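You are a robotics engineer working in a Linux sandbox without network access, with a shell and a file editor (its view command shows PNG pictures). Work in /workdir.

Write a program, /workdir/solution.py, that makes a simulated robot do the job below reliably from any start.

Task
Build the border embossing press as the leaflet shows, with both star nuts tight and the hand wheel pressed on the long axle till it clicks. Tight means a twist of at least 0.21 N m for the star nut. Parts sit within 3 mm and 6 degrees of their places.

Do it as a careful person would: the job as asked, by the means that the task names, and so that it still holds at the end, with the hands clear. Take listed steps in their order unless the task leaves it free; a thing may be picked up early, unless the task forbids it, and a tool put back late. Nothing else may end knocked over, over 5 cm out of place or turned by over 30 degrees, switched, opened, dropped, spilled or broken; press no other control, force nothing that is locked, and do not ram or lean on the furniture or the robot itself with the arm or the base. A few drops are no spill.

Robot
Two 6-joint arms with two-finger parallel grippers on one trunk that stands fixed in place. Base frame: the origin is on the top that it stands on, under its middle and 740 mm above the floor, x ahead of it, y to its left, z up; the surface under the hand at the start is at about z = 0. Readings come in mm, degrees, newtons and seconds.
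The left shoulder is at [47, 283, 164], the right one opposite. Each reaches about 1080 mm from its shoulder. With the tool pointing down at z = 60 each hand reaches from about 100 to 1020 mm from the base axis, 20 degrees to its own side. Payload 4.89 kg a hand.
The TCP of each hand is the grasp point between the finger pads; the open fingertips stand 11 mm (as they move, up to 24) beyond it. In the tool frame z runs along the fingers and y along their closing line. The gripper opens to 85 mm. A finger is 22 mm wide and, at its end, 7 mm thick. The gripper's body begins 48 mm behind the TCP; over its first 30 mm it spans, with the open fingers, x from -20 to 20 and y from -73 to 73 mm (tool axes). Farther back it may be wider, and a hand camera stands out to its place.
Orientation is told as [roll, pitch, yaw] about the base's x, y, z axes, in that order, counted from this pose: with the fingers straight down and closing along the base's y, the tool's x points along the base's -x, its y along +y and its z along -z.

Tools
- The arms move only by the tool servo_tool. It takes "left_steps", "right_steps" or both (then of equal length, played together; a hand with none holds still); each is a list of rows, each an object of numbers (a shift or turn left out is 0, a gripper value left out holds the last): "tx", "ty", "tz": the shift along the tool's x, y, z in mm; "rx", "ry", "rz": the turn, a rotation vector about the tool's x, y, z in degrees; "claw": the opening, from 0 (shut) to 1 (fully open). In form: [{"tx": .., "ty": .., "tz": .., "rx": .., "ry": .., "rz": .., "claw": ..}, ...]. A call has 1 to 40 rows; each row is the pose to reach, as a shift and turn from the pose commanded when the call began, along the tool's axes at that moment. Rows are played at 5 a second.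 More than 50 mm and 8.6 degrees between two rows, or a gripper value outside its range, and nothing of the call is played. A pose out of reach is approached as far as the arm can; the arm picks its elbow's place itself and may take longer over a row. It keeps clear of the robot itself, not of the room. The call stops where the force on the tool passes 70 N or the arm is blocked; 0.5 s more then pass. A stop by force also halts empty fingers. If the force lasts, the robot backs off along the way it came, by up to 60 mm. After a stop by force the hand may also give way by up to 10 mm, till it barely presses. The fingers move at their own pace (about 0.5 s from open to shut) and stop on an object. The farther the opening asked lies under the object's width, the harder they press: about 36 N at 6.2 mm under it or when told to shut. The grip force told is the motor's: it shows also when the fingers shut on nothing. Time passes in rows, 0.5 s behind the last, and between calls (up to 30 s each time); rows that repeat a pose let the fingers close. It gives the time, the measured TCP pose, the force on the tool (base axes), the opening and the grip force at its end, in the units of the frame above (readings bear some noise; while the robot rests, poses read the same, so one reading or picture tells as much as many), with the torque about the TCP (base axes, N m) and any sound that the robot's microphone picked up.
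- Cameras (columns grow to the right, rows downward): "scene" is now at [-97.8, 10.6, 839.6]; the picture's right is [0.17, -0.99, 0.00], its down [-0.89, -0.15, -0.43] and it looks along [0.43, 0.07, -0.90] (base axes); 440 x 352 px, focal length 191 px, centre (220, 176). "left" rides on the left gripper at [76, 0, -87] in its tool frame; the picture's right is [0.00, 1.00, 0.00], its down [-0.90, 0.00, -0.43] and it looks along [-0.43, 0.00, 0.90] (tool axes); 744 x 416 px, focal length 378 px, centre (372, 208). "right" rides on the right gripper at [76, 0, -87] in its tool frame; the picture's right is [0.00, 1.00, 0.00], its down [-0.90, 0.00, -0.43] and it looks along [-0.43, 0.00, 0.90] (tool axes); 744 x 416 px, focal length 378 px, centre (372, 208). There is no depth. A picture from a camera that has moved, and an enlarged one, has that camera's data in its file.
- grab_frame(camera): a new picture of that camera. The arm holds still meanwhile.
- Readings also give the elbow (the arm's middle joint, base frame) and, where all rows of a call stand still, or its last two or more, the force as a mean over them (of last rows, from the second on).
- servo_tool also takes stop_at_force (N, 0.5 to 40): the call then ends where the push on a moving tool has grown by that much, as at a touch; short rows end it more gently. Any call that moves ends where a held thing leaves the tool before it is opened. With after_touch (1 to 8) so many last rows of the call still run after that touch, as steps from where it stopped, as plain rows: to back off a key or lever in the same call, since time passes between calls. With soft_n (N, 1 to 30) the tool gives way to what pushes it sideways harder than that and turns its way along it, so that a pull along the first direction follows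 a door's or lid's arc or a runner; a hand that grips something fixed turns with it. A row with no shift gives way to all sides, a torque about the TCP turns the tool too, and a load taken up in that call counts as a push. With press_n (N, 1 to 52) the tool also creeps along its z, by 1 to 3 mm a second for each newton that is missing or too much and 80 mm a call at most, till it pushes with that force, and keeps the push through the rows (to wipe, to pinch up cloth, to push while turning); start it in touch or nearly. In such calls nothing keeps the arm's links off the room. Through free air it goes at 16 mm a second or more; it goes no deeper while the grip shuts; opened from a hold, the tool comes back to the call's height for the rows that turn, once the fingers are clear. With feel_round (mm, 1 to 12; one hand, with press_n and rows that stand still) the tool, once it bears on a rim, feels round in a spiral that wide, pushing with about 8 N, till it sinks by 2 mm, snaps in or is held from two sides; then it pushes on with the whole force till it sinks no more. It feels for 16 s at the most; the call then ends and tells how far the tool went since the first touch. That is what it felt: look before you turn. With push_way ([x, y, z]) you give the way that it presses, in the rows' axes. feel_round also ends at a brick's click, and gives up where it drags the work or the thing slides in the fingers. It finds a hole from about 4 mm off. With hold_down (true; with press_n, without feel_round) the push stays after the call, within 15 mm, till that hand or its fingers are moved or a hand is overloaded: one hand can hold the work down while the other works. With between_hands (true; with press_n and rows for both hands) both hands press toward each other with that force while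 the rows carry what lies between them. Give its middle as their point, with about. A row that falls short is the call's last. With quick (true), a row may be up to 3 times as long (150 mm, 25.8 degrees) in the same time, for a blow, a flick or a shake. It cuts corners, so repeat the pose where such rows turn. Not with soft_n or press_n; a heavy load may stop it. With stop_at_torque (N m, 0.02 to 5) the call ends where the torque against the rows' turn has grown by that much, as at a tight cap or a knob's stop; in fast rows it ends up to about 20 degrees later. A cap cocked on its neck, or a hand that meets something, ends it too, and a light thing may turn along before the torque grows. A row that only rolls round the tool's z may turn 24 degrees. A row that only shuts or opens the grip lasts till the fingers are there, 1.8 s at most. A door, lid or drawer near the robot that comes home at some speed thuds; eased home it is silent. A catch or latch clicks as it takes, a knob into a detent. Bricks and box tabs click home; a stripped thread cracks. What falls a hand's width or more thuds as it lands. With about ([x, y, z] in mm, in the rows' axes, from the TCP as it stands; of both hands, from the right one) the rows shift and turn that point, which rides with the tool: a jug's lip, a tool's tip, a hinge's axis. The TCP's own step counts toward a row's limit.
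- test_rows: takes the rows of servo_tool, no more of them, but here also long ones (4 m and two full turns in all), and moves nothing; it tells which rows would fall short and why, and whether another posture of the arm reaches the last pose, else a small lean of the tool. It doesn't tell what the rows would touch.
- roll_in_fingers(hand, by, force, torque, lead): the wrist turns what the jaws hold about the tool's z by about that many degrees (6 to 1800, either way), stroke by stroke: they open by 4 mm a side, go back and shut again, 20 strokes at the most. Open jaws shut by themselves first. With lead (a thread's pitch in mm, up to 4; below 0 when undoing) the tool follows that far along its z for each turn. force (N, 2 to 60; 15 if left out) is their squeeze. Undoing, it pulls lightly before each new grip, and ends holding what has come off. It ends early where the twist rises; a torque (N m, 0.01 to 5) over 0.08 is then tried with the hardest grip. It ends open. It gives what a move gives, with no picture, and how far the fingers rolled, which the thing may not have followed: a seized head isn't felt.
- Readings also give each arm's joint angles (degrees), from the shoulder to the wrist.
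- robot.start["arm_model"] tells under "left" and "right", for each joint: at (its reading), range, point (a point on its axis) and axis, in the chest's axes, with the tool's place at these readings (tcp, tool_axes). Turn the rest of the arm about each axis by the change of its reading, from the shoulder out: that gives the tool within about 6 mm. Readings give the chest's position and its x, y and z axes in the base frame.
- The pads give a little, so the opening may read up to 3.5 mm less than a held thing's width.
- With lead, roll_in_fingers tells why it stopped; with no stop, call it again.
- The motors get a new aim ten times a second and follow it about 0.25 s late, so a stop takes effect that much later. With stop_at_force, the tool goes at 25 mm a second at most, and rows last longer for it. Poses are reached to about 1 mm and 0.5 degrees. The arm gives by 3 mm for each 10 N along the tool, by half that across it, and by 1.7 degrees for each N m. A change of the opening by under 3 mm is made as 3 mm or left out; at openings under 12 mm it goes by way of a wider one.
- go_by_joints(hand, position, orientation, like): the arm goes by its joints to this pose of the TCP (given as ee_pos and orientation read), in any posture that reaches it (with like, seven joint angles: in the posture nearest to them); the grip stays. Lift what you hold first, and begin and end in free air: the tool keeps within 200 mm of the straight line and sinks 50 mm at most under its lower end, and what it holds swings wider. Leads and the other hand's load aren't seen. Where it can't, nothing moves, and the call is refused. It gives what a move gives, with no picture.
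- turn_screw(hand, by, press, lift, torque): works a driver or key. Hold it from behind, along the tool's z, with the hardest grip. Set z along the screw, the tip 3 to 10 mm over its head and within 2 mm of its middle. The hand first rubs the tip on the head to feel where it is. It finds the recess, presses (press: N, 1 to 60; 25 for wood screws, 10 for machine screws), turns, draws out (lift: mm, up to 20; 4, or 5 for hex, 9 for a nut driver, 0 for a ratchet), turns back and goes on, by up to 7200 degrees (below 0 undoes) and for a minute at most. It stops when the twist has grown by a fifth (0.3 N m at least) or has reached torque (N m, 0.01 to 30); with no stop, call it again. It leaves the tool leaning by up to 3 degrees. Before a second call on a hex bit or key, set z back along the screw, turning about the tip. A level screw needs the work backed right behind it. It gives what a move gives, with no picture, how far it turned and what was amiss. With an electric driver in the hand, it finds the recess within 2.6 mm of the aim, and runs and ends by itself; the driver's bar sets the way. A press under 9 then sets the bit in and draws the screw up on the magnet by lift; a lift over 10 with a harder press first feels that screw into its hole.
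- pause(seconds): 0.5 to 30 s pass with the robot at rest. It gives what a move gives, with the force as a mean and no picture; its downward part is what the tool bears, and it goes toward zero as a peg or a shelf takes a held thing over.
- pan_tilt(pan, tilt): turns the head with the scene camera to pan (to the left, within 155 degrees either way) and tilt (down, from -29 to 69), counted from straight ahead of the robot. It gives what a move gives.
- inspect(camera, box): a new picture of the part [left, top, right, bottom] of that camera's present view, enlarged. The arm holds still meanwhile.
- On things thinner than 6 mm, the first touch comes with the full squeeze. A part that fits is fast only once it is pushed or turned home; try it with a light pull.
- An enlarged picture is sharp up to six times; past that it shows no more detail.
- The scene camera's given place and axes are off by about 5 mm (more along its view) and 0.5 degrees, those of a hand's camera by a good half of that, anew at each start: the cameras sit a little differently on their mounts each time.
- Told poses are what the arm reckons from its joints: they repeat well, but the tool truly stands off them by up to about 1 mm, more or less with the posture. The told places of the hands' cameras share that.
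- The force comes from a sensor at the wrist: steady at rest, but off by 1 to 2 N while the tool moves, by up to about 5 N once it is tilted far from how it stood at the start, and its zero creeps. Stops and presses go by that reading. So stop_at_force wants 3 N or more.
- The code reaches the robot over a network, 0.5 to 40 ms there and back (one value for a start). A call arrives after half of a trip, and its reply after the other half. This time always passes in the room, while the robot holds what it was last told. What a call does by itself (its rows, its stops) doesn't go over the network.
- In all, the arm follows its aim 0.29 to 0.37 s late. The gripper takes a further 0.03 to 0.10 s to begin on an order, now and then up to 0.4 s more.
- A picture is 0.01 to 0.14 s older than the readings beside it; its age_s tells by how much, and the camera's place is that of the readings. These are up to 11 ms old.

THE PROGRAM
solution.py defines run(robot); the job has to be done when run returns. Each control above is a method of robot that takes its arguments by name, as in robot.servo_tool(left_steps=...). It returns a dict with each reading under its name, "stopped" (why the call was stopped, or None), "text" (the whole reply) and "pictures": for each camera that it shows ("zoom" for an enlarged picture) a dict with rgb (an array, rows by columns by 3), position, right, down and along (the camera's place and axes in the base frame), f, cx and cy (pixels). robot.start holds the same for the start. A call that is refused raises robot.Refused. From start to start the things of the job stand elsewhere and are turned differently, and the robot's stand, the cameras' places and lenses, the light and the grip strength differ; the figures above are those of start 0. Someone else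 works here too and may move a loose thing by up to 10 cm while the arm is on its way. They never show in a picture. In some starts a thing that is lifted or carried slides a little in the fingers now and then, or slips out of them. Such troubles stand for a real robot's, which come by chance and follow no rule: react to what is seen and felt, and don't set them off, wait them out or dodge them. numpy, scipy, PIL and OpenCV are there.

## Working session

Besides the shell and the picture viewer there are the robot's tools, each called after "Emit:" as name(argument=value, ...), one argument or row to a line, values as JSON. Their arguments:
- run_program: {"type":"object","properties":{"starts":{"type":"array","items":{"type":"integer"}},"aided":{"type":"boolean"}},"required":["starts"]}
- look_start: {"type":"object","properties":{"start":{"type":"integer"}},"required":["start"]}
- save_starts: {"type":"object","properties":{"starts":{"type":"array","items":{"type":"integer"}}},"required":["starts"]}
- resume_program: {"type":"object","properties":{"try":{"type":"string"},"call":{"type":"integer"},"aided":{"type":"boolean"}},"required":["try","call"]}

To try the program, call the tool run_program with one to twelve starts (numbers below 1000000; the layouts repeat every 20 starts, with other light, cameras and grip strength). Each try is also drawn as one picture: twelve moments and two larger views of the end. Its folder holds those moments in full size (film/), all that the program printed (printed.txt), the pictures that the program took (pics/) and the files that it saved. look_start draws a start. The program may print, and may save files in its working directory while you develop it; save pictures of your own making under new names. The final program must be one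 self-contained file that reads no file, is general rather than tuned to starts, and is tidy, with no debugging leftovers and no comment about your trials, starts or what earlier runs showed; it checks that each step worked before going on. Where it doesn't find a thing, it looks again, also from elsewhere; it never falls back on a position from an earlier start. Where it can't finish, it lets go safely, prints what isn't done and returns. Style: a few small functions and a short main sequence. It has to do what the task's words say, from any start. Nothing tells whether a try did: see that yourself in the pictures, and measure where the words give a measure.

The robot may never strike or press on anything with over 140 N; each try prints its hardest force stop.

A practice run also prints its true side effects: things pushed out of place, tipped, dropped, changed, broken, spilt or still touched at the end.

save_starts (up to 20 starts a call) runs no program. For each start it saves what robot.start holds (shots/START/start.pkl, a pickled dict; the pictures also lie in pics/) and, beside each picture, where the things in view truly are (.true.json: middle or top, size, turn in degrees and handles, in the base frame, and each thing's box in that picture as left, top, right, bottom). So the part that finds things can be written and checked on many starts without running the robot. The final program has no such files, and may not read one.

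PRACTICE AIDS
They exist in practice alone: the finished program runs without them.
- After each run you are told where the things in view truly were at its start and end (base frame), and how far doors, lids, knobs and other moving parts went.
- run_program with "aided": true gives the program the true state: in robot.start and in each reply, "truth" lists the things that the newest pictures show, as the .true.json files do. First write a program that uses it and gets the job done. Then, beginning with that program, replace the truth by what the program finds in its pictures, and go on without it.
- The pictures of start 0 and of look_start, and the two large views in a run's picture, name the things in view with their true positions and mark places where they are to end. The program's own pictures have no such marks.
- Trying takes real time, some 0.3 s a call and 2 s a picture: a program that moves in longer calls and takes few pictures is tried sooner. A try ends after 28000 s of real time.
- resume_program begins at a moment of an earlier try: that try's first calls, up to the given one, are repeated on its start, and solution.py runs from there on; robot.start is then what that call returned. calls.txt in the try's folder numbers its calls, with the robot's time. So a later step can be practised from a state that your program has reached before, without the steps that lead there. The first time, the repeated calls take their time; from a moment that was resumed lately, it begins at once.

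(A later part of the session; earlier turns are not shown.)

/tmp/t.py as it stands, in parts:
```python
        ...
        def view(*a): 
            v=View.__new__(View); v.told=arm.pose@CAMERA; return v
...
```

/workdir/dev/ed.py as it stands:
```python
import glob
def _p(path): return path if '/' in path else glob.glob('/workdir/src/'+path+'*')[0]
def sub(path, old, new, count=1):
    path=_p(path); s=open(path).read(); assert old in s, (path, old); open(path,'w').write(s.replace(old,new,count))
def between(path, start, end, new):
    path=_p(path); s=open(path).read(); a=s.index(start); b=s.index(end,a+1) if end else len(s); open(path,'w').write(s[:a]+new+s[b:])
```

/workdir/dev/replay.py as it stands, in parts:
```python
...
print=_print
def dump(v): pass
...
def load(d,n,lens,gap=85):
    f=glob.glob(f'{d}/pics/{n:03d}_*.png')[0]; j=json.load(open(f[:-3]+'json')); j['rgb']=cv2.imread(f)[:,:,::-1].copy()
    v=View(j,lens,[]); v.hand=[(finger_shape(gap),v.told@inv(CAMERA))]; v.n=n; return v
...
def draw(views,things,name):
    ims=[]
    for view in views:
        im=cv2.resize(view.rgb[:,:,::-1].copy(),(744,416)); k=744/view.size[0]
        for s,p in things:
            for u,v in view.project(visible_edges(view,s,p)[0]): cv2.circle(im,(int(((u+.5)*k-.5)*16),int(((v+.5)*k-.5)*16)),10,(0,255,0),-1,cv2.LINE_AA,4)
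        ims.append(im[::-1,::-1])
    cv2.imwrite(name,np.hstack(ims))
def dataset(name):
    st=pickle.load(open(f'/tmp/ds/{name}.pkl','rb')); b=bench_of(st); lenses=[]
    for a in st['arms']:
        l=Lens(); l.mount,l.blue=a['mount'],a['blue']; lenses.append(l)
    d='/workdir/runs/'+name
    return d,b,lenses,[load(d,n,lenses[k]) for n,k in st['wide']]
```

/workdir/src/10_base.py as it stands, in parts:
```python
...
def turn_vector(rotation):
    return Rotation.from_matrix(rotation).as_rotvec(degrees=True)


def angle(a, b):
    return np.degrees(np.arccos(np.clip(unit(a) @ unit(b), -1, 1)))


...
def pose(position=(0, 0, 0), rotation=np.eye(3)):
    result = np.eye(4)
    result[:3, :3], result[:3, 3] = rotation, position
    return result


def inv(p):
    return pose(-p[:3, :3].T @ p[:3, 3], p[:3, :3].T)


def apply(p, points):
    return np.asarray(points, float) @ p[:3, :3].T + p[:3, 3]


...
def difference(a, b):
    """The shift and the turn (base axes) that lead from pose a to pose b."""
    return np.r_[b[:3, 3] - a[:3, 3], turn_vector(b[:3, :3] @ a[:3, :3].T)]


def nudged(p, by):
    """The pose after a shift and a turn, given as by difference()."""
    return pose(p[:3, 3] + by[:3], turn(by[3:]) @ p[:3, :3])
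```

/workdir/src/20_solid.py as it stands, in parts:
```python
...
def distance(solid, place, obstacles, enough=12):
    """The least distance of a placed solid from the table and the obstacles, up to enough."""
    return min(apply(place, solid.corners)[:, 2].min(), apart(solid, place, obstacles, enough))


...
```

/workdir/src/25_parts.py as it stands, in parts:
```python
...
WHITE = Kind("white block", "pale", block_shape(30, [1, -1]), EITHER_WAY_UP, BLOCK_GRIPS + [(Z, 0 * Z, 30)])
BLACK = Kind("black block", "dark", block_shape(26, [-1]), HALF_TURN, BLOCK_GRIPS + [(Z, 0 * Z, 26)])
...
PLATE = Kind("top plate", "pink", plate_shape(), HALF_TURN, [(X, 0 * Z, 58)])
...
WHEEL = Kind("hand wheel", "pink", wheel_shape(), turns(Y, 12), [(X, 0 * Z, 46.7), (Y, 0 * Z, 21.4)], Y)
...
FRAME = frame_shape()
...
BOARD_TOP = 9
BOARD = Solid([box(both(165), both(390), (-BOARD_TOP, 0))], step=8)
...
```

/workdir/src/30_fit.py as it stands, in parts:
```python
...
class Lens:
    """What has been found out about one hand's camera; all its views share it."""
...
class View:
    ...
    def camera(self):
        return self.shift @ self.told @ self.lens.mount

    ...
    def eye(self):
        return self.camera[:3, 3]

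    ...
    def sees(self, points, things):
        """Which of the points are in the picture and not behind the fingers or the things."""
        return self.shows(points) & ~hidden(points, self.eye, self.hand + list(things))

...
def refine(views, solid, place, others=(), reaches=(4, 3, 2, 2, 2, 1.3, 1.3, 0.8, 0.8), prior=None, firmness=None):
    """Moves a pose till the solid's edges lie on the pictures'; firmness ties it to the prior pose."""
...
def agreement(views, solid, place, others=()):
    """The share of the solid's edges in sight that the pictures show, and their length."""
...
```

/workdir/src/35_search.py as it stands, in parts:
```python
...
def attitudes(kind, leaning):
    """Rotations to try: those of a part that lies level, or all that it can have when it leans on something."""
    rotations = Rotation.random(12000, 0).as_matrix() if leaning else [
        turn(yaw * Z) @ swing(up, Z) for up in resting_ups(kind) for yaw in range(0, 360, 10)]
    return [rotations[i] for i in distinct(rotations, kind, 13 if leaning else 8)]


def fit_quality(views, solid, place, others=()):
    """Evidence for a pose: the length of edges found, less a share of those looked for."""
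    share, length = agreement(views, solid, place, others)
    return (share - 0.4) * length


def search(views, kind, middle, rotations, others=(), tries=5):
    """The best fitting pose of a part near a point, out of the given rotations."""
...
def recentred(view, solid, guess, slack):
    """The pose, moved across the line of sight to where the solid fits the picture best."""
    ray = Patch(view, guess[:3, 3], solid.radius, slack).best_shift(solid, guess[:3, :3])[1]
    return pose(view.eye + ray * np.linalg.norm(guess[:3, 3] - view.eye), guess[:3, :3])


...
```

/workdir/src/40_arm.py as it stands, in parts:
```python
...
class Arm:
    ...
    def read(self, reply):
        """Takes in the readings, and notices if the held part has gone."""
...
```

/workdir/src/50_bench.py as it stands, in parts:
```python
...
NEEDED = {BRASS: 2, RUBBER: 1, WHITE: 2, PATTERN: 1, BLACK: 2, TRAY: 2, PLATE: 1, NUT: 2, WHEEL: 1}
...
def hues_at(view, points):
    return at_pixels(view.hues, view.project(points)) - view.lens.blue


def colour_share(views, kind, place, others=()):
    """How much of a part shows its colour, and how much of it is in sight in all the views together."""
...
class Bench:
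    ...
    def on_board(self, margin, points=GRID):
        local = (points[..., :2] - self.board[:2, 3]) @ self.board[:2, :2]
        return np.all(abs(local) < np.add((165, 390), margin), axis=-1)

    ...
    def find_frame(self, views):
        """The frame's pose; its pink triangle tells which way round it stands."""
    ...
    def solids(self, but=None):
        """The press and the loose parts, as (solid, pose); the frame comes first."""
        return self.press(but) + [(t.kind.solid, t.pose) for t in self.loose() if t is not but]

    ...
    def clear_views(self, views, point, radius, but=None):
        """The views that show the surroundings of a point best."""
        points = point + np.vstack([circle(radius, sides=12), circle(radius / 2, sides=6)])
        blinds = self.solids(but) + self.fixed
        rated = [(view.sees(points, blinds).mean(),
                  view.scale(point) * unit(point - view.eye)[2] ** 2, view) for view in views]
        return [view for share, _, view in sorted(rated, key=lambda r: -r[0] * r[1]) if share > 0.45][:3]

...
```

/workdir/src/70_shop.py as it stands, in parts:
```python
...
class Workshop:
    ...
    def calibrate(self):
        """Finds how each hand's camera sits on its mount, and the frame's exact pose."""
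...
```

```bash
cd /workdir && cat > /tmp/t4.py <<'E'
exec(open('/workdir/dev/replay.py').read())
import os
for f in sorted(glob.glob('/tmp/ds/*.pkl')):
    name=os.path.basename(f)[:-4]
    d,b,L,wide=dataset(name)
    zs=[int(os.path.basename(p)[:3]) for p in sorted(glob.glob(d+'/pics/*_zoom.png'))][:12]
    for k in (0,1):
        vs=[load(d,n,L[k]) for n in zs[6*k:6*k+6]]
        print(name,k,difference(np.eye(4),L[k].mount).round(1),'cal',[round(float(agreement([v],FRAME,b.frame)[0]),2) for v in vs],'wide',round(float(agreement([v for v in wide if v.lens is L[k]],FRAME,b.frame)[0]),2))
E
OMP_NUM_THREADS=1 python /tmp/t4.py; grep -n "def calibrate" -A22 src/3*.py | head -40
```

```text
044_start127 0 [-0.9  1.8 -0.6  0.2  0.1  0.2] cal [0.43, 0.31, 0.49, 0.49, 0.37, 0.34] wide 0.55
044_start127 1 [-0.5 -0.  -4.4  0.  -0.1  0.1] cal [0.22, 0.75, 0.74, 0.67, 0.29, 0.66] wide 0.19
044_start130 0 [ 1.3 -0.8 -0.5  0.  -0.2 -0. ] cal [0.62, 0.55, 0.62, 0.59, 0.66, 0.78] wide 0.56
044_start130 1 [-2.  -2.2 -3.4  0.1  0.1 -0. ] cal [0.68, 0.52, 0.77, 0.84, 0.54, 0.61] wide 0.51
044_start131 0 [-1.3  1.6  0.7 -0.1  0.1  0. ] cal [0.67, 0.62, 0.61, 0.84, 0.65, 0.76] wide 0.65
044_start131 1 [-1.1  1.   6.9  0.1  0.2  0.2] cal [0.63, 0.69, 0.7, 0.76, 0.62, 0.55] wide 0.48
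044_start132 0 [ 0.7 -0.2 -6.   0.2 -0.1 -0.2] cal [0.67, 0.47, 0.68, 0.61, 0.6, 0.65] wide 0.57
044_start132 1 [-1.3 -1.1  1.7 -0.3 -0.3 -0. ] cal [0.7, 0.64, 0.58, 0.73, 0.57, 0.62] wide 0.54
044_start133 0 [ 2.3 -2.2 -6.5  0.3 -0.2 -0.1] cal [0.64, 0.63, 0.67, 0.53, 0.64, 0.51] wide 0.67
044_start133 1 [-3.2  1.3 -0.8  0.   0.2 -0.2] cal [0.6, 0.49, 0.56, 0.6, 0.48, 0.53] wide 0.67
044_start134 0 [ 1.1 -1.3  3.   0.1 -0.1 -0.1] cal [0.68, 0.81, 0.66, 0.77, 0.63, 0.73] wide 0.53
044_start134 1 [ 3.3 -1.7 -0.2 -0.2 -0.2 -0.2] cal [0.66, 0.81, 0.73, 0.73, 0.76, 0.78] wide 0.54
044_start135 0 [ 1.  -1.1  1.3  0.2 -0.3  0.2] cal [0.43, 0.71, 0.66, 0.67, 0.61, 0.58] wide 0.74
044_start135 1 [-2.3  1.5 -4.9  0.2 -0.2  0.2] cal [0.6, 0.79, 0.48, 0.65, 0.58, 0.52] wide 0.49
044_start136 0 [-0.4  1.  -2.4  0.  -0.1  0.1] cal [0.51, 0.38, 0.49, 0.48, 0.31, 0.63] wide 0.53
044_start136 1 [-1.2  1.7 -3.1  0.2 -0.2  0.1] cal [0.49, 0.72, 0.67, 0.59, 0.58, 0.61] wide 0.59
044_start137 0 [-2.5 -1.  -1.5 -0.1  0.1  0.1] cal [0.51, 0.69, 0.57, 0.66, 0.75, 0.72] wide 0.46
044_start137 1 [-0.8  0.4 -4.4  0.1  0.1  0.2] cal [0.64, 0.82, 0.71, 0.82, 0.68, 0.64] wide 0.72
044_start138 0 [-1.  -0.3  1.4 -0.1 -0.1 -0.3] cal [0.73, 0.72, 0.72, 0.78, 0.62, 0.77] wide 0.41
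044_start138 1 [-0.5 -1.8 -6.3 -0.3 -0.1 -0. ] cal [0.7, 0.8, 0.67, 0.75, 0.61, 0.69] wide 0.77
044_start139 0 [ 1.8 -1.5  0.9 -0.1 -0.   0.1] cal [0.58, 0.64, 0.67, 0.76, 0.46, 0.76] wide 0.66
044_start139 1 [-0.9 -0.7 -1.1 -0.3 -0.   0. ] cal [0.68, 0.7, 0.61, 0.76, 0.63, 0.69] wide 0.6
045_start140 0 [ 1.   0.1 -1.2  0.   0.3  0.2] cal [0.56, 0.76, 0.7, 0.84, 0.54, 0.82] wide 0.63
045_start140 1 [ 0.   1.4  3.9  0.3 -0.2  0.1] cal [0.7, 0.79, 0.54, 0.8, 0.66, 0.76] wide 0.64
045_start141 0 [ 1.1 -0.8  2.4  0.1 -0.1 -0.2] cal [0.52, 0.75, 0.7, 0.75, 0.61, 0.75] wide 0.65
045_start141 1 [ 0.2  2.1 -2.1  0.1  0.1  0. ] cal [0.62, 0.82, 0.63, 0.85, 0.7, 0.83] wide 0.79
045_start142 0 [-0.8 -1.5  4.9  0.5 -0.1 -0. ] cal [0.78, 0.46, 0.45, 0.47, 0.19, 0.48] wide 0.54
045_start142 1 [ 1.3  2.1  0.3 -0.2  0.  -0.2] cal [0.31, 0.57, 0.39, 0.57, 0.58, 0.45] wide 0.73
045_start143 0 [ 1.5 -1.4 -0.2 -0.1  0.   0.2] cal [0.36, 0.62, 0.52, 0.74, 0.73, 0.78] wide 0.53
045_start143 1 [-0.3  3.2  2.   0.  -0.2 -0.2] cal [0.56, 0.78, 0.76, 0.81, 0.76, 0.75] wide 0.57
045_start144 0 [ 3.3 -2.6 -1.5  0.3 -0.2  0.2] cal [0.47, 0.42, 0.36, 0.71, 0.66, 0.61] wide 0.43
045_start144 1 [-3.7 -0.4 -1.5  0.5 -0.  -0. ] cal [0.66, 0.61, 0.59, 0.71, 0.48, 0.55] wide 0.59
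045_start145 0 [ 1.4 -2.3  1.2 -0.1  0.   0.3] cal [0.43, 0.77, 0.59, 0.48, 0.44, 0.57] wide 0.56
045_start145 1 [ 0.5 -1.9 -4.6 -0.2  0.1 -0.3] cal [0.53, 0.54, 0.56, 0.62, 0.5, 0.59] wide 0.43
045_start146 0 [ 0.8 -0.2  0.1 -0.1 -0.1 -0.1] cal [0.76, 0.55, 0.6, 0.76, 0.74, 0.71] wide 0.47
045_start146 1 [-1.2  3.1  0.5 -0.1  0.2  0. ] cal [0.73, 0.77, 0.74, 0.79, 0.71, 0.76] wide 0.8
045_start147 0 [ 1.9  0.4  0.6 -0.2  0.2 -0.2] cal [0.69, 0.55, 0.59, 0.78, 0.69, 0.57] wide 0.56
045_start147 1 [-0.4  0.5  1.2  0.1  0.1 -0.1] cal [0.71, 0.85, 0.57, 0.89, 0.71, 0.73] wide 0.51
045_start148 0 [-3.2 -2.4  2.8 -0.  -0.2 -0. ] cal [0.49, 0.7, 0.49, 0.51, 0.59, 0.58] wide 0.62
045_start148 1 [ 2.   1.  -1.9 -0.1  0.1 -0.4] cal [0.65, 0.54, 0.5, 0.64, 0.45, 0.64] wide 0.44
045_start149 0 [ 0.   2.  -3.2  0.   0.2  0.2] cal [0.67, 0.35, 0.54, 0.71, 0.48, 0.52] wide 0.48
045_start149 1 [-3.1  1.3  3.8  0.   0.2 -0.1] cal [0.66, 0.74, 0.67, 0.74, 0.64, 0.81] wide 0.54
046_start150 0 [-0.4 -2.6 -3.1  0.  -0.1  0.1] cal [0.64, 0.58, 0.67, 0.8, 0.77, 0.73] wide 0.64
046_start150 1 [-0.  -0.8 -5.  -0.1  0.3  0.1] cal [0.67, 0.68, 0.59, 0.55, 0.67, 0.77] wide 0.52
046_start151 0 [-0.8 -1.4 -3.8 -0.   0.   0.2] cal [0.61, 0.75, 0.59, 0.79, 0.54, 0.75] wide 0.54
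046_start151 1 [ 0.1  0.7 -2.6 -0.1 -0.1 -0.3] cal [0.7, 0.77, 0.68, 0.7, 0.59, 0.72] wide 0.7
046_start152 0 [ 3.1  4.5 -3.2 -0.  -1.1  1.3] cal [0.33, 0.36, 0.36, 0.4, 0.41, 0.33] wide 0.31
046_start152 1 [ 1.7  1.4 -9.1 -0.1 -0.1 -0.1] cal [0.5, 0.53, 0.51, 0.62, 0.53, 0.54] wide 0.6
046_start153 0 [ 0.9 -1.4  0.7  0.   0.1  0. ] cal [0.7, 0.7, 0.5, 0.6, 0.67, 0.75] wide 0.49
046_start153 1 [-2.1  0.4  2.2  0.  -0.3 -0. ] cal [0.66, 0.61, 0.64, 0.75, 0.65, 0.76] wide 0.72
046_start154 0 [-0.4  0.1 -0.9 -0.  -0.3 -0.1] cal [0.37, 0.58, 0.46, 0.38, 0.34, 0.51] wide 0.69
046_start154 1 [ 0.4  3.2 -2.5 -0.  -0.1 -0.3] cal [0.28, 0.44, 0.52, 0.64, 0.4, 0.52] wide 0.51
046_start155 0 [ 1.2 -0.8 -3.1  0.1 -0.2  0.1] cal [0.5, 0.66, 0.57, 0.32, 0.55, 0.48] wide 0.63
046_start155 1 [ 2.6  0.3 -6.5  0.  -0.1 -0. ] cal [0.72, 0.49, 0.34, 0.52, 0.49, 0.58] wide 0.36
046_start156 0 [ 2.1  0.1 -1.8  0.1  0.2  0. ] cal [0.66, 0.61, 0.68, 0.25, 0.68, 0.71] wide 0.55
046_start156 1 [-0.4 -0.1 -1.8  0.2  0.1  0. ] cal [0.6, 0.37, 0.34, 0.55, 0.68, 0.48] wide 0.61
046_start157 0 [ 0.8 -0.4 -3.3 -0.  -0.5 -0.2] cal [0.64, 0.52, 0.39, 0.68, 0.34, 0.62] wide 0.5
046_start157 1 [-1.4 -0.7 -1.7  0.2  0.2 -0.2] cal [0.77, 0.74, 0.54, 0.52, 0.75, 0.58] wide 0.69
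046_start158 0 [ 1.6 -2.  -3.7  0.3 -0.2  0.1] cal [0.45, 0.82, 0.73, 0.67, 0.71, 0.78] wide 0.66
046_start158 1 [-2.2  1.6  4.4 -0.1  0.1 -0.2] cal [0.61, 0.81, 0.53, 0.77, 0.66, 0.76] wide 0.59
046_start159 0 [-0.6  0.7 -3.1  0.1 -0.3  0.1] cal [0.61, 0.72, 0.55, 0.73, 0.65, 0.7] wide 0.63
046_start159 1 [ 1.4 -0.7 -3.2 -0.1  0.2 -0.1] cal [0.74, 0.85, 0.69, 0.84, 0.75, 0.79] wide 0.38
src/35_search.py:145:def calibrate(views, guess):
src/35_search.py-146-    """The camera's true seat on its mount and the frame's pose, from views with the hand held differently."""
src/35_search.py-147-    seen = [inv(view.camera) @ refine([view], FRAME, recentred(view, FRAME, guess, 14)) for view in views]
src/35_search.py-148-
src/35_search.py-149-    def misfit(x):
src/35_search.py-150-        mount, frame = nudged(np.eye(4), x[:6]), nudged(guess, x[6:])
src/35_search.py-151-        errors = [difference(view.told @ mount @ one, frame) / (0.3, 0.3, 0.3, 0.1, 0.1, 0.1)
src/35_search.py-152-                  for view, one in zip(views, seen)]
src/35_search.py-153-        return np.r_[np.ravel(errors), x[:3] / 3, x[3:6] / 0.4, (frame[2, 3] - BOARD_TOP) / 0.3]
src/35_search.py-154-
src/35_search.py-155-    x = least_squares(misfit, np.zeros(12), loss="soft_l1").x
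src/35_search.py-156-    return nudged(np.eye(4), x[:6]), nudged(guess, x[6:])
src/35_search.py-157-
src/35_search.py-158-
```

```bash
cd /workdir && cat > /tmp/t5.py <<'E'
exec(open('/workdir/dev/replay.py').read())
import os
for name,k in (('046_start152',0),('044_start127',1),('045_start142',0),('046_start154',0),('046_start156',0)):
    d,b,L,wide=dataset(name)
    zs=[int(os.path.basename(p)[:3]) for p in sorted(glob.glob(d+'/pics/*_zoom.png'))][:12]
    l=Lens(); vs=[load(d,n,l) for n in zs[6*k:6*k+6]]
    print(name,k,difference(np.eye(4),L[k].mount).round(1))
    for v in vs:
        r=recentred(v,FRAME,b.frame,14); p=refine([v],FRAME,r); q=refine([v],FRAME,refine([v],FRAME,p,(),(8,6,6,5)))
        # mount implied by this view alone
        print(v.n,round(v.focal),[(round(float(agreement([v],FRAME,x)[0]),2),difference(np.eye(4),inv(v.told)@b.frame@inv(x)@v.told).round(1).tolist()) for x in (p,q)])
    if k==0 and '152' in name: draw(vs[:2],[(FRAME,b.frame)],'/tmp/c.png')
E
OMP_NUM_THREADS=1 python /tmp/t5.py
```

```text
046_start152 0 [ 3.1  4.5 -3.2 -0.  -1.1  1.3]
24 623 [(0.82, [0.3, 4.4, 0.7, 0.1, -0.5, 0.9]), (0.82, [0.3, 4.4, 0.7, 0.1, -0.5, 0.9])]
28 623 [(0.92, [-1.6, 2.6, 1.6, -0.4, -0.3, 0.7]), (0.92, [-1.6, 2.6, 1.6, -0.4, -0.3, 0.7])]
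32 623 [(0.85, [2.5, 5.4, 0.5, 0.3, -0.9, 0.6]), (0.84, [2.5, 5.4, 0.5, 0.3, -0.9, 0.7])]
35 623 [(0.92, [2.4, 4.3, 1.2, 0.1, -0.9, 0.8]), (0.92, [2.4, 4.3, 1.2, 0.1, -0.9, 0.8])]
39 623 [(0.86, [2.3, 1.7, 0.8, -0.4, -1.0, 0.6]), (0.86, [2.4, 1.7, 0.8, -0.4, -1.0, 0.6])]
43 623 [(0.53, [-1.5, 11.2, 1.4, 0.9, -0.3, 0.7]), (0.89, [0.2, 6.0, 1.2, 0.2, -0.5, 0.8])]
044_start127 1 [-0.5 -0.  -4.4  0.  -0.1  0.1]
49 623 [(0.85, [-0.3, -0.5, -5.1, 0.2, -0.0, 0.1]), (0.85, [-0.3, -0.5, -5.1, 0.2, -0.0, 0.1])]
52 624 [(0.88, [-2.4, 0.4, -4.3, 0.0, 0.2, 0.2]), (0.88, [-2.4, 0.4, -4.3, 0.0, 0.2, 0.2])]
56 623 [(0.84, [-0.9, -0.6, -4.7, -0.1, 0.0, 0.1]), (0.84, [-0.9, -0.5, -4.7, -0.1, 0.0, 0.1])]
59 623 [(0.9, [-0.6, -0.6, -5.2, -0.1, -0.0, 0.0]), (0.9, [-0.6, -0.6, -5.2, -0.1, -0.0, 0.0])]
63 623 [(0.81, [-0.4, -0.3, -4.4, 0.0, 0.0, 0.1]), (0.81, [-0.4, -0.3, -4.4, 0.0, 0.0, 0.1])]
66 623 [(0.87, [-0.3, -0.2, -4.8, 0.0, -0.1, 0.1]), (0.87, [-0.3, -0.2, -4.9, 0.0, -0.1, 0.1])]
045_start142 0 [-0.8 -1.5  4.9  0.5 -0.1 -0. ]
25 624 [(0.81, [-1.0, -1.9, 5.3, 0.4, -0.1, -0.0]), (0.81, [-0.9, -1.9, 5.3, 0.4, -0.1, -0.0])]
28 624 [(0.88, [-1.1, -1.0, 6.0, 0.5, -0.1, -0.0]), (0.88, [-1.2, -1.0, 6.0, 0.5, -0.1, -0.0])]
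32 623 [(0.83, [-0.6, -1.7, 5.3, 0.5, -0.0, -0.1]), (0.83, [-0.6, -1.6, 5.3, 0.5, -0.0, -0.1])]
35 623 [(0.89, [-0.4, -2.3, 5.7, 0.4, -0.1, -0.0]), (0.89, [-0.5, -2.3, 5.7, 0.4, -0.1, -0.0])]
39 623 [(0.81, [-1.4, -2.1, 5.0, 0.5, -0.1, -0.1]), (0.8, [-1.4, -2.1, 5.0, 0.5, -0.1, -0.0])]
43 626 [(0.86, [-0.5, -1.6, 5.9, 0.4, -0.1, -0.1]), (0.86, [-0.5, -1.6, 5.9, 0.4, -0.1, -0.1])]
046_start154 0 [-0.4  0.1 -0.9 -0.  -0.3 -0.1]
25 626 [(0.84, [-1.0, -0.7, -0.8, 0.0, -0.3, -0.1]), (0.84, [-1.0, -0.7, -0.8, 0.0, -0.3, -0.1])]
28 623 [(0.93, [-0.4, 0.4, -0.1, 0.1, -0.2, -0.1]), (0.93, [-0.4, 0.4, -0.1, 0.1, -0.2, -0.1])]
32 623 [(0.84, [-1.1, -0.6, -0.4, -0.1, -0.3, -0.1]), (0.84, [-1.1, -0.6, -0.4, -0.1, -0.3, -0.1])]
35 626 [(0.91, [0.3, 0.3, 0.0, -0.1, -0.4, -0.1]), (0.91, [0.3, 0.3, 0.0, -0.1, -0.4, -0.1])]
39 623 [(0.84, [0.1, -0.5, -0.5, -0.0, -0.3, -0.1]), (0.83, [0.1, -0.5, -0.5, -0.0, -0.3, -0.1])]
42 623 [(0.81, [-0.9, 0.1, -0.7, 0.1, -0.2, -0.1]), (0.81, [-0.9, 0.1, -0.7, 0.1, -0.2, -0.1])]
046_start156 0 [ 2.1  0.1 -1.8  0.1  0.2  0. ]
25 623 [(0.83, [1.9, 0.0, -2.5, 0.2, 0.2, -0.1]), (0.83, [1.9, 0.0, -2.5, 0.2, 0.2, -0.1])]
28 624 [(0.9, [1.7, 1.6, -1.9, 0.3, 0.3, -0.0]), (0.89, [1.7, 1.6, -1.9, 0.3, 0.3, -0.0])]
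32 624 [(0.83, [1.6, -0.4, -2.5, 0.1, 0.2, -0.0]), (0.83, [1.6, -0.4, -2.5, 0.1, 0.3, -0.0])]
35 623 [(0.91, [0.9, -0.0, -1.9, -0.0, 0.3, -0.0]), (0.91, [0.9, -0.0, -1.8, -0.0, 0.3, -0.0])]
39 623 [(0.84, [1.2, 0.9, -2.6, 0.2, 0.4, 0.1]), (0.84, [1.2, 1.0, -2.6, 0.2, 0.4, 0.1])]
42 626 [(0.83, [2.3, 0.9, -2.1, 0.2, 0.2, -0.0]), (0.83, [2.3, 1.0, -2.1, 0.2, 0.2, -0.0])]
```

View /tmp/c.png

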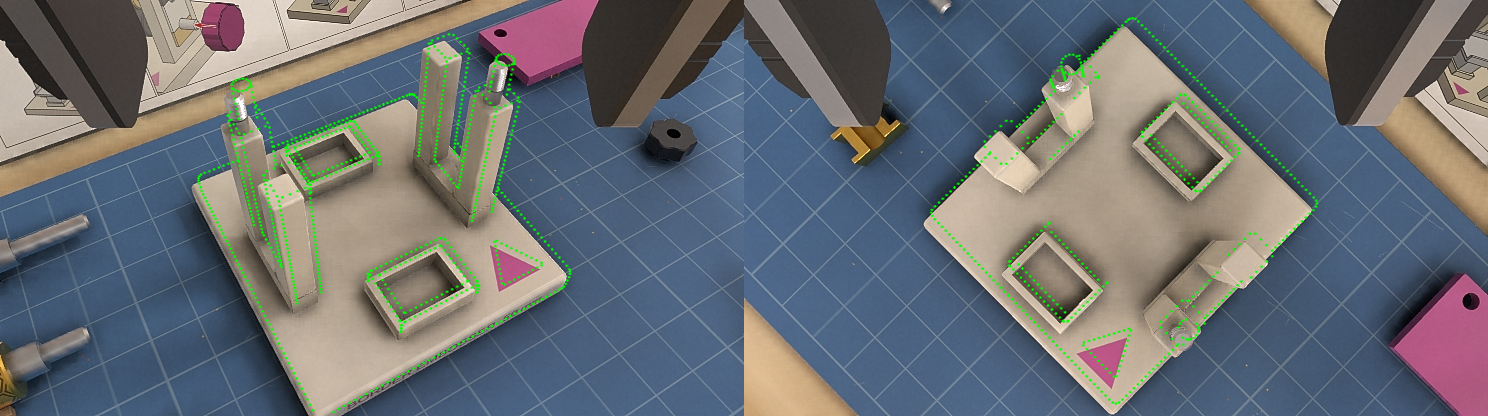

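```bash
cd /workdir && cat > /tmp/t6.py <<'E'
exec(open('/workdir/dev/replay.py').read())
import os
def calib2(views,guess):
    fits=[]
    for v in views:
        p=refine([v],FRAME,recentred(v,FRAME,guess,14),(),(8,6,6,5)); p=refine([v],FRAME,p)
        fits.append((agreement([v],FRAME,p)[0],v,inv(v.camera)@p))
    def misfit(x):
        mount, frame = nudged(np.eye(4), x[:6]), nudged(guess, x[6:])
        errors = [difference(view.told @ mount @ one, frame) / (0.3, 0.3, 0.3, 0.1, 0.1, 0.1) for _,view, one in fits]
        return np.r_[np.ravel(errors), x[:3] / 3, x[3:6] / 0.4, (frame[2, 3] - BOARD_TOP) / 0.3]
    r=least_squares(misfit, np.zeros(12), loss="soft_l1"); x=r.x
    return x,nudged(guess,x[6:]),[round(float(f[0]),2) for f in fits],r
for name,k in (('046_start152',0),('046_start152',1)):
    d,b,L,wide=dataset(name)
    zs=[int(os.path.basename(p)[:3]) for p in sorted(glob.glob(d+'/pics/*_zoom.png'))][:12]
    l=Lens(); vs=[load(d,n,l) for n in zs[6*k:6*k+6]]
    x,f,q,r=calib2(vs,b.frame)
    print(name,k,x[:6].round(2),f[:3,3].round(1),turn_vector(f[:3,:3]).round(2),q,r.cost,r.nfev,r.status)
    print((r.fun[:36].reshape(6,6)*(0.3,0.3,0.3,.1,.1,.1)).round(2))
    m,f=calibrate(vs,b.frame); print(difference(np.eye(4),m).round(2),f[:3,3].round(1),turn_vector(f[:3,:3]).round(2))
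E
OMP_NUM_THREADS=1 python /tmp/t6.py
```

```text
046_start152 0 [ 0.09  3.94  0.43 -0.08 -0.52  0.28] [404.8  50.4   9.8] [ 0.02  0.02 -0.06] [0.82, 0.92, 0.85, 0.92, 0.86, 0.89] 8.599767009396174 11 2
[[-0.4   0.3   0.1   0.05 -0.01  0.01]
 [ 0.4   0.11 -0.58  0.03 -0.02  0.05]
 [ 0.11  0.13  0.23 -0.05  0.01  0.01]
 [-0.03 -0.02 -0.22  0.01  0.02 -0.02]
 [-0.04 -0.24 -0.13 -0.06 -0.03 -0.01]
 [-0.03 -0.34  0.    0.01  0.04 -0.02]]
[ 0.05  4.14  0.4  -0.05 -0.52  0.27] [404.8  50.4   9.8] [-0.    0.01 -0.07]
046_start152 1 [ 1.18  1.58 -9.07 -0.08 -0.04 -0.3 ] [405.4  50.3   9.3] [ 0.06 -0.07  0.23] [0.8, 0.87, 0.85, 0.85, 0.76, 0.86] 8.83638445713355 25 2
[[-0.48 -0.16  0.02 -0.09  0.    0.04]
 [ 0.22 -0.19 -0.37  0.11  0.06 -0.01]
 [ 0.27  0.14  0.09  0.01  0.02  0.02]
 [-0.11 -0.01 -0.24  0.01  0.01 -0.01]
 [-0.11  0.09 -0.04  0.   -0.22 -0.  ]
 [ 0.09  0.1   0.17 -0.03  0.01 -0.03]]
[ 1.69  2.46 -7.9   0.03 -0.08 -0.04] [405.2  51.4   8.7] [-0.11  0.01 -0.07]
```

```bash
cd /workdir && sed -n '/def calibrate/,/^$/p;/self.bench.frame = nudged/,+2p' src/7*.py; ls src; cat > /tmp/e.py <<'E'
exec(open('/workdir/dev/ed.py').read())
between('35','def calibrate(views, guess):','    def misfit(x):','''def frame_seen(view, guess):
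    """The frame's pose in the axes of one view's camera."""
    starts = [guess, recentred(view, FRAME, guess, 14)]
    starts.append(refine([view], FRAME, starts[1], reaches=(8, 6, 6, 5)))
    fits = [refine([view], FRAME, start) for start in starts]
    return inv(view.camera) @ max(fits, key=lambda place: fit_quality([view], FRAME, place))


def calibrate(views, guess):
    """The camera's true seat on its mount and the frame's pose, from views with the hand held differently."""
    seen = [frame_seen(view, guess) for view in views]

''')
E
python /tmp/e.py; cat > /tmp/t7.py <<'E'
exec(open('/workdir/dev/replay.py').read())
import os,time
def note(*a): pass
for f in sorted(glob.glob('/tmp/ds/*.pkl'))[int(sys.argv[1])::2]:
    name=os.path.basename(f)[:-4]
    d,b,L,wide=dataset(name); old=[l.mount for l in L]; st=pickle.load(open(f,'rb'))
    for l in L: l.mount=np.eye(4)
    g=b.find_frame(wide[:4]); fr=[]
    zs=[int(os.path.basename(p)[:3]) for p in sorted(glob.glob(d+'/pics/*_zoom.png'))][:12]
    out=[]
    for k in (0,1):
        vs=[load(d,n,L[k]) for n in zs[6*k:6*k+6]]; t=time.process_time()
        m1,f1=calibrate(vs,g); L[k].mount=m1; L[k].mount,f2=calibrate(vs,f1); fr.append(f2)
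        out.append((abs(difference(old[k],m1)*(1,1,1,5,5,5)).max().round(1).item(),abs(difference(L[k].mount,m1)*(1,1,1,5,5,5)).max().round(1).item(),round(float(agreement(vs,FRAME,f2)[0]),2),round(time.process_time()-t)))
        st['arms'][k]['mount']=L[k].mount
    st['frame']=nudged(fr[0],difference(*fr)/2); pickle.dump(st,open(f,'wb'))
    print(name,'coarse',difference(st['frame'],g).round(1),'L-R',difference(*fr).round(1),out,flush=True)
E
export OMP_NUM_THREADS=1; python /tmp/t7.py 0 & python /tmp/t7.py 1; wait
```

```text
    def calibrate(self):
        """Finds how each hand's camera sits on its mount, and the frame's exact pose."""
        frames = []
        for arm in self.arms:
            arm.lens.mount, frame = calibrate(self.frame_views(arm), self.bench.frame)
            frames.append(frame)
            note("mount", arm.side, 6, difference(np.eye(4), arm.lens.mount), "frame", difference(np.eye(4), frame))
        self.bench.frame = nudged(frames[0], difference(*frames) / 2)
        self.bench.frame = nudged(frames[0], difference(*frames) / 2)


    def survey(self):
10_base.py
20_solid.py
25_parts.py
30_fit.py
35_search.py
40_arm.py
50_bench.py
60_plan.py
70_shop.py
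80_build.py
044_start130 coarse [ 0.3  0.1 -0.6  0.1 -0.3 -0. ] L-R [-0.3  0.9 -0.2  0.1  0.   0.3] [(0.0, 0.1, 0.77, 3), (0.0, 0.0, 0.78, 3)]
044_start127 coarse [-0.2 -0.8  1.1 -0.5 -0.2  0.3] L-R [ 0.8  0.9 -0.4  0.1 -0.1  0.1] [(0.0, 0.0, 0.71, 3), (0.8, 0.0, 0.65, 3)]
044_start132 coarse [-0.2  5.3  2.1  0.6  0.1 -0. ] L-R [ 0.9  0.  -0.2  0.1 -0.1 -0.1] [(0.1, 0.0, 0.8, 3), (0.0, 0.1, 0.79, 3)]
044_start131 coarse [-2.7  1.4  4.9  0.4  0.2 -0.1] L-R [ 0.3  0.8 -0.5  0.1 -0.1  0.2] [(0.0, 0.0, 0.79, 3), (0.0, 0.0, 0.76, 3)]
044_start134 coarse [ 0.6 -2.   3.5 -0.2  0.1 -0.2] L-R [ 0.   0.1 -0.8  0.  -0.   0.3] [(0.0, 0.0, 0.78, 3), (0.0, 0.0, 0.79, 3)]
044_start133 coarse [-1.3  2.  -1.1 -0.1  0.1 -0. ] L-R [-0.3 -1.1  0.2 -0.1 -0.   0.1] [(0.0, 0.1, 0.82, 3), (0.0, 0.0, 0.75, 3)]
044_start136 coarse [-1.2  2.3 -0.   0.2  0.2  0.1] L-R [ 1.1 -0.5 -0.4 -0.1 -0.1  0. ] [(0.0, 0.0, 0.71, 3), (0.0, 0.0, 0.78, 3)]
044_start135 coarse [ 3.1  1.5  0.8  0.1 -0.2  0.1] L-R [-0.8  0.2 -0.9 -0.1  0.   0.1] [(0.0, 0.1, 0.69, 3), (0.2, 0.0, 0.78, 3)]
044_start138 coarse [-2.1 -0.2 -2.8  0.5  0.4 -0.2] L-R [ 0.3 -0.4 -0.3 -0.1 -0.1  0.3] [(0.0, 0.0, 0.79, 3), (0.0, 0.1, 0.76, 3)]
044_start137 coarse [-0.4  0.2 -3.8 -0.1 -0.1  0.3] L-R [-0.2  0.4 -0.9 -0.  -0.   0.3] [(0.0, 0.0, 0.76, 3), (0.0, 0.0, 0.8, 3)]
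045_start140 coarse [ 1.1  0.7  7.   0.1 -0.5  0.2] L-R [ 0.1  0.  -0.6 -0.   0.   0.3] [(0.0, 0.0, 0.73, 3), (0.3, 0.1, 0.72, 3)]
044_start139 coarse [ 0.  -1.7  3.1 -0.1  0.  -0. ] L-R [ 0.2 -0.3 -0.9  0.  -0.   0.2] [(0.0, 0.0, 0.72, 3), (0.0, 0.0, 0.81, 3)]
045_start142 coarse [ 3.8 -1.2  1.3  0.7 -0.3 -0. ] L-R [ 1.3 -0.5 -1.2 -0.1 -0.1  0.1] [(0.0, 0.0, 0.8, 3), (0.0, 0.1, 0.77, 3)]
045_start141 coarse [-0.  -1.6  1.   0.1 -0.4  0. ] L-R [-0.2  0.  -1.   0.   0.1  0.1] [(0.1, 0.0, 0.72, 3), (0.0, 0.1, 0.79, 3)]
045_start144 coarse [ 4.3  2.1  5.4 -0.9 -0.8  0.2] L-R [ 0.7  0.8 -0.5  0.  -0.1  0.2] [(0.0, 0.0, 0.76, 3), (0.0, 0.0, 0.78, 3)]
045_start143 coarse [-1.2  0.5  5.9  0.2  0.6  0.4] L-R [-0.   0.7 -0.9  0.1 -0.   0.1] [(0.7, 0.0, 0.81, 3), (0.0, 0.0, 0.76, 3)]
045_start146 coarse [-2.1 -0.6  1.  -0.1 -0.2  0. ] L-R [ 0.4  0.4 -0.3  0.  -0.   0.1] [(0.0, 0.0, 0.78, 3), (0.0, 0.0, 0.76, 3)]
045_start145 coarse [ 1.2 -2.5  0.2 -0.2 -0.2  0.1] L-R [-1.1  0.  -0.3 -0.1  0.1  0.4] [(0.1, 0.0, 0.66, 3), (0.0, 0.0, 0.79, 3)]
045_start148 coarse [ 1.5 -1.4 -3.6 -0.5  0.4  0. ] L-R [-1.   0.  -0.8 -0.   0.   0.2] [(0.4, 0.0, 0.8, 3), (0.0, 0.0, 0.8, 3)]
045_start147 coarse [-2.4 -4.4  3.1 -0.3  0.1 -0.2] L-R [-0.   0.5 -0.5  0.  -0.1 -0. ] [(0.0, 0.0, 0.76, 3), (0.7, 0.0, 0.8, 3)]
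046_start150 coarse [ 2.5 -1.1 -4.9 -0.5 -0.1  0.2] L-R [-0.6  0.4  0.2  0.1  0.   0. ] [(0.0, 0.0, 0.76, 3), (0.0, 0.0, 0.75, 3)]
045_start149 coarse [-1.5  1.3  5.5 -0.  -0.2  0. ] L-R [-0.5  0.3 -0.4  0.  -0.   0.2] [(0.5, 0.0, 0.63, 3), (0.1, 0.1, 0.82, 3)]
046_start152 coarse [ -2.5   3.1 -15.5   2.1  -0.1  -0.3] L-R [ 0.6 -0.1 -0.5  0.  -0.1  0.3] [(5.1, 0.0, 0.78, 3), (0.0, 0.7, 0.75, 3)]
046_start151 coarse [ 0.5  0.4 -1.9 -0.1  0.1  0. ] L-R [ 0.  -0.2 -1.1 -0.1 -0.   0.1] [(0.8, 0.0, 0.8, 3), (0.1, 0.0, 0.73, 3)]
046_start154 coarse [-0.2  2.  -2.8  0.1 -0.3 -0.1] L-R [-1.4 -0.4 -1.3  0.   0.1  0.1] [(0.0, 0.0, 0.8, 3), (0.0, 0.0, 0.82, 3)]
046_start153 coarse [-0.1  3.7  6.2 -0.2  0.1  0.1] L-R [ 0.4  0.5 -0.4  0.1  0.   0.2] [(0.1, 0.0, 0.74, 3), (0.0, 0.1, 0.74, 3)]
046_start156 coarse [ 0.7 -2.9  2.4  0.1 -0.4 -0. ] L-R [-0.9  0.1  0.1 -0.1  0.1  0.3] [(0.6, 0.0, 0.78, 3), (0.7, 0.0, 0.7, 3)]
046_start155 coarse [ 0.7 -0.7 -6.4 -0.1 -0.7  0. ] L-R [-0.7 -0.8 -0.4 -0.1 -0.2  0.4] [(0.0, 0.0, 0.69, 3), (0.0, 0.0, 0.77, 3)]
046_start157 coarse [-1.3  2.2 -5.2  0.3  0.5 -0.2] L-R [ 0.9  0.3 -1.2 -0.  -0.   0.3] [(0.0, 0.0, 0.73, 3), (0.1, 0.0, 0.82, 3)]
046_start158 coarse [ 3.5  2.   1.  -1.1 -0.1  0.3] L-R [-0.3  0.2 -0.2 -0.   0.   0.3] [(0.3, 0.0, 0.74, 3), (0.1, 0.1, 0.7, 3)]
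046_start159 coarse [ 0.3 -0.  -6.3 -0.1 -0.1  0. ] L-R [ 0.   0.2 -0.8  0.  -0.   0.2] [(0.0, 0.0, 0.71, 3), (0.0, 0.0, 0.82, 3)]
```

```bash
cd /workdir && cat > /tmp/t8.py <<'E'
exec(open('/workdir/dev/replay.py').read())
import os,time
def note(*a): pass
res=[]
for f in sorted(glob.glob('/tmp/ds/*.pkl'))[int(sys.argv[1])::2]:
    name=os.path.basename(f)[:-4]
    d,b,L,wide=dataset(name)
    zs=[int(os.path.basename(p)[:3]) for p in sorted(glob.glob(d+'/pics/*_zoom.png'))][12:]
    for t in b.things:
        k=int(t.pose[1,3]<0); vs=[]
        for n in zs:
            j=json.load(open(f'{d}/pics/{n:03d}_zoom.json')); rel=t.pose[:3,3]-j['position']
            if abs(np.linalg.norm(rel)-290)<15 and angle(rel,j['along'])<3: vs.append(load(d,n,L[k]))
        vs=vs[:2]; others=b.solids(t)
        for tag,views in (('close',vs),('wide',b.clear_views(wide,t.pose[:3,3],15,t))):
            if not views: continue
            p=refine(views,t.kind.solid,t.pose,others); q=agreement(views,t.kind.solid,p,others)[0]
            pts=apply(p,t.kind.solid.inside)
            res.append(dict(run=name,kind=t.kind.name,tag=tag,q=q,pose=p,ns=[v.n for v in views],lens=k,board=bool(b.on_board(0,p[:3,3])),share=colour_share(views,t.kind,p,others)[0],hues=np.vstack([hues_at(v,pts)[v.sees(pts,others)] for v in views])))
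pickle.dump(res,open(f'/tmp/col{sys.argv[1]}.pkl','wb'))
E
export OMP_NUM_THREADS=1; python /tmp/t8.py 0 & python /tmp/t8.py 1; wait; cat > /tmp/t9.py <<'E'
import pickle,numpy as np
R=pickle.load(open('/tmp/col0.pkl','rb'))+pickle.load(open('/tmp/col1.pkl','rb'))
for kind in sorted({r['kind'] for r in R}):
  for tag in ('wide','close'):
    for board in (True,False):
        rs=[r for r in R if r['kind']==kind and r['tag']==tag and r['board']==board and r['q']>0.55]
        if not rs: continue
        sh=np.array([r['share'] for r in rs]); q=np.array([r['q'] for r in rs]); med=np.array([np.median(r['hues'],axis=0) for r in rs])
        print(f"{kind:15}{tag:6}{'board' if board else 'wood ':6}n={len(rs):3} q",np.percentile(q,(0,10,50)).round(2),'share',np.percentile(sh,(0,5,50)).round(2),'warm',med[:,0].min().round(2),med[:,0].max().round(2),'green',med[:,1].min().round(2),med[:,1].max().round(2),'bright',med[:,2].min().round(2),med[:,2].max().round(2))
E
python /tmp/t9.py
```

```text
black block    wide  board n= 41 q [0.59 0.62 0.73] share [0.94 0.95 0.98] warm 0.49 0.56 green -0.03 -0.01 bright -0.71 -0.28
black block    wide  wood  n= 14 q [0.6  0.67 0.75] share [0.85 0.86 0.95] warm 0.51 0.59 green -0.03 -0.01 bright -0.54 -0.04
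black block    close board n= 40 q [0.73 0.8  0.87] share [0.6  0.79 0.98] warm 0.49 0.58 green -0.03 -0.01 bright -0.81 -0.11
black block    close wood  n= 14 q [0.71 0.82 0.87] share [0.43 0.54 0.93] warm 0.51 0.65 green -0.02 -0.01 bright -0.39 0.17
brass block    wide  board n= 54 q [0.63 0.7  0.78] share [0.91 0.92 0.95] warm 1.52 1.68 green 0.22 0.29 bright -0.29 0.16
brass block    wide  wood  n=  8 q [0.63 0.65 0.73] share [0.7  0.71 0.95] warm 1.34 1.76 green 0.22 0.29 bright -0.37 -0.02
brass block    close board n= 53 q [0.57 0.73 0.92] share [0.84 0.86 0.91] warm 1.48 1.72 green 0.22 0.28 bright -0.2 0.31
brass block    close wood  n=  6 q [0.79 0.81 0.88] share [0.81 0.85 0.98] warm 1.64 1.76 green 0.27 0.28 bright -0.16 0.17
feed tray      wide  board n= 41 q [0.61 0.7  0.78] share [0.98 0.99 1.  ] warm 0.52 0.62 green -0.02 -0.01 bright 0.42 0.81
feed tray      wide  wood  n= 19 q [0.6  0.69 0.79] share [0.99 1.   1.  ] warm 0.51 0.57 green -0.02 -0.01 bright 0.38 0.62
feed tray      close board n= 39 q [0.56 0.78 0.87] share [1. 1. 1.] warm 0.52 0.61 green -0.02 -0.01 bright 0.5 1.04
feed tray      close wood  n= 18 q [0.66 0.72 0.84] share [0.99 1.   1.  ] warm 0.51 0.58 green -0.02 -0.01 bright 0.36 0.79
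hand wheel     wide  board n= 31 q [0.63 0.69 0.73] share [1. 1. 1.] warm 0.76 0.87 green -0.61 -0.55 bright 0.16 0.51
hand wheel     close board n= 29 q [0.74 0.77 0.83] share [1. 1. 1.] warm 0.76 0.87 green -0.6 -0.53 bright 0.37 0.81
pattern roller wide  board n= 28 q [0.59 0.61 0.63] share [0.71 0.72 0.77] warm 1.42 1.54 green 0.19 0.24 bright -0.22 0.03
pattern roller close board n= 28 q [0.65 0.68 0.7 ] share [0.76 0.76 0.79] warm 1.44 1.53 green 0.21 0.24 bright -0.27 0.16
rubber roller  wide  board n= 30 q [0.61 0.64 0.69] share [0.85 0.85 0.87] warm 0.52 0.55 green -0.03 -0.02 bright -0.66 -0.46
rubber roller  close board n= 29 q [0.64 0.66 0.73] share [0.83 0.83 0.85] warm 0.52 0.55 green -0.03 -0.02 bright -0.69 -0.37
star nut       wide  board n= 59 q [0.6  0.66 0.74] share [0.93 0.95 0.97] warm 0.49 0.56 green -0.03 -0.01 bright -0.64 -0.22
star nut       wide  wood  n=  3 q [0.65 0.66 0.7 ] share [0.97 0.97 0.97] warm 0.61 0.63 green -0.02 -0.01 bright -0.62 -0.55
star nut       close board n= 55 q [0.64 0.82 0.84] share [0.49 0.5  0.86] warm 0.47 0.57 green -0.03 -0.01 bright -0.73 -0.11
star nut       close wood  n=  2 q [0.83 0.83 0.83] share [0.73 0.74 0.84] warm 0.57 0.59 green -0.02 -0.02 bright -0.33 -0.29
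top plate      wide  board n= 31 q [0.69 0.79 0.82] share [1. 1. 1.] warm 0.77 0.88 green -0.62 -0.58 bright 0.19 0.44
top plate      close board n= 29 q [0.73 0.77 0.82] share [0.96 0.97 1.  ] warm 0.73 0.87 green -0.62 -0.54 bright 0.39 0.62
white block    wide  board n= 50 q [0.64 0.69 0.78] share [0.99 1.   1.  ] warm 0.55 0.66 green -0.01 -0.0 bright 0.41 0.78
white block    wide  wood  n= 10 q [0.61 0.69 0.73] share [0.99 0.99 1.  ] warm 0.56 0.62 green -0.01 -0.0 bright 0.5 0.8
white block    close board n= 48 q [0.76 0.81 0.92] share [1. 1. 1.] warm 0.55 0.64 green -0.01 -0.0 bright 0.36 1.09
white block    close wood  n= 10 q [0.86 0.86 0.9 ] share [1. 1. 1.] warm 0.57 0.62 green -0.02 -0.0 bright 0.61 1.04
```

```bash
cd /workdir && cat > /tmp/t10.py <<'E'
exec(open('/workdir/dev/replay.py').read())
def note(*a): pass
R=pickle.load(open(f'/tmp/col{sys.argv[1]}.pkl','rb')); K={k.name:k for k in NEEDED}; last=None; out=[]
for r in R:
    kind=K[r['kind']]
    if r['q']<0.55 or kind in (PLATE,WHEEL) and len(out)>60: continue
    if r['run']!=last: d,b,L,wide=dataset(r['run']); last=r['run']
    views=[next((v for v in wide if v.n==n),None) or load(d,n,L[r['lens']]) for n in r['ns']]
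    t=min(b.things,key=lambda t:np.linalg.norm(t.pose[:3,3]-r['pose'][:3,3])); mid=r['pose'][:3,3]
    near=[(s,p) for s,p in b.solids(t) if np.linalg.norm(p[:3,3]-mid)<s.radius+130]
    group=[k for k in NEEDED if k.colour==kind.colour or {k,kind}=={WHITE,BLACK}]
    res={}
    for k in group:
        p=r['pose'] if k is kind else search(views,k,mid,attitudes(k,False),near)
        sh,ln=agreement(views,k.solid,p,near)
        res[k.name]=(sh*min(1,ln/(3*k.solid.radius*len(views)))**.5,(sh-0.4)*ln/len(views),colour_share(views,k,p,near)[0],distance(k.solid,p,[(BOARD,b.board)]))
    out.append((r['run'],r['kind'],r['tag'],res))
    pickle.dump(out,open(f'/tmp/conf{sys.argv[1]}.pkl','wb'))
E
export OMP_NUM_THREADS=1; time ( python /tmp/t10.py 0 & python /tmp/t10.py 1; wait )
```

```text
Still running in the background as job /tmp/bash_jobs.1000/15ed6f85be6f (pid 11590).
```

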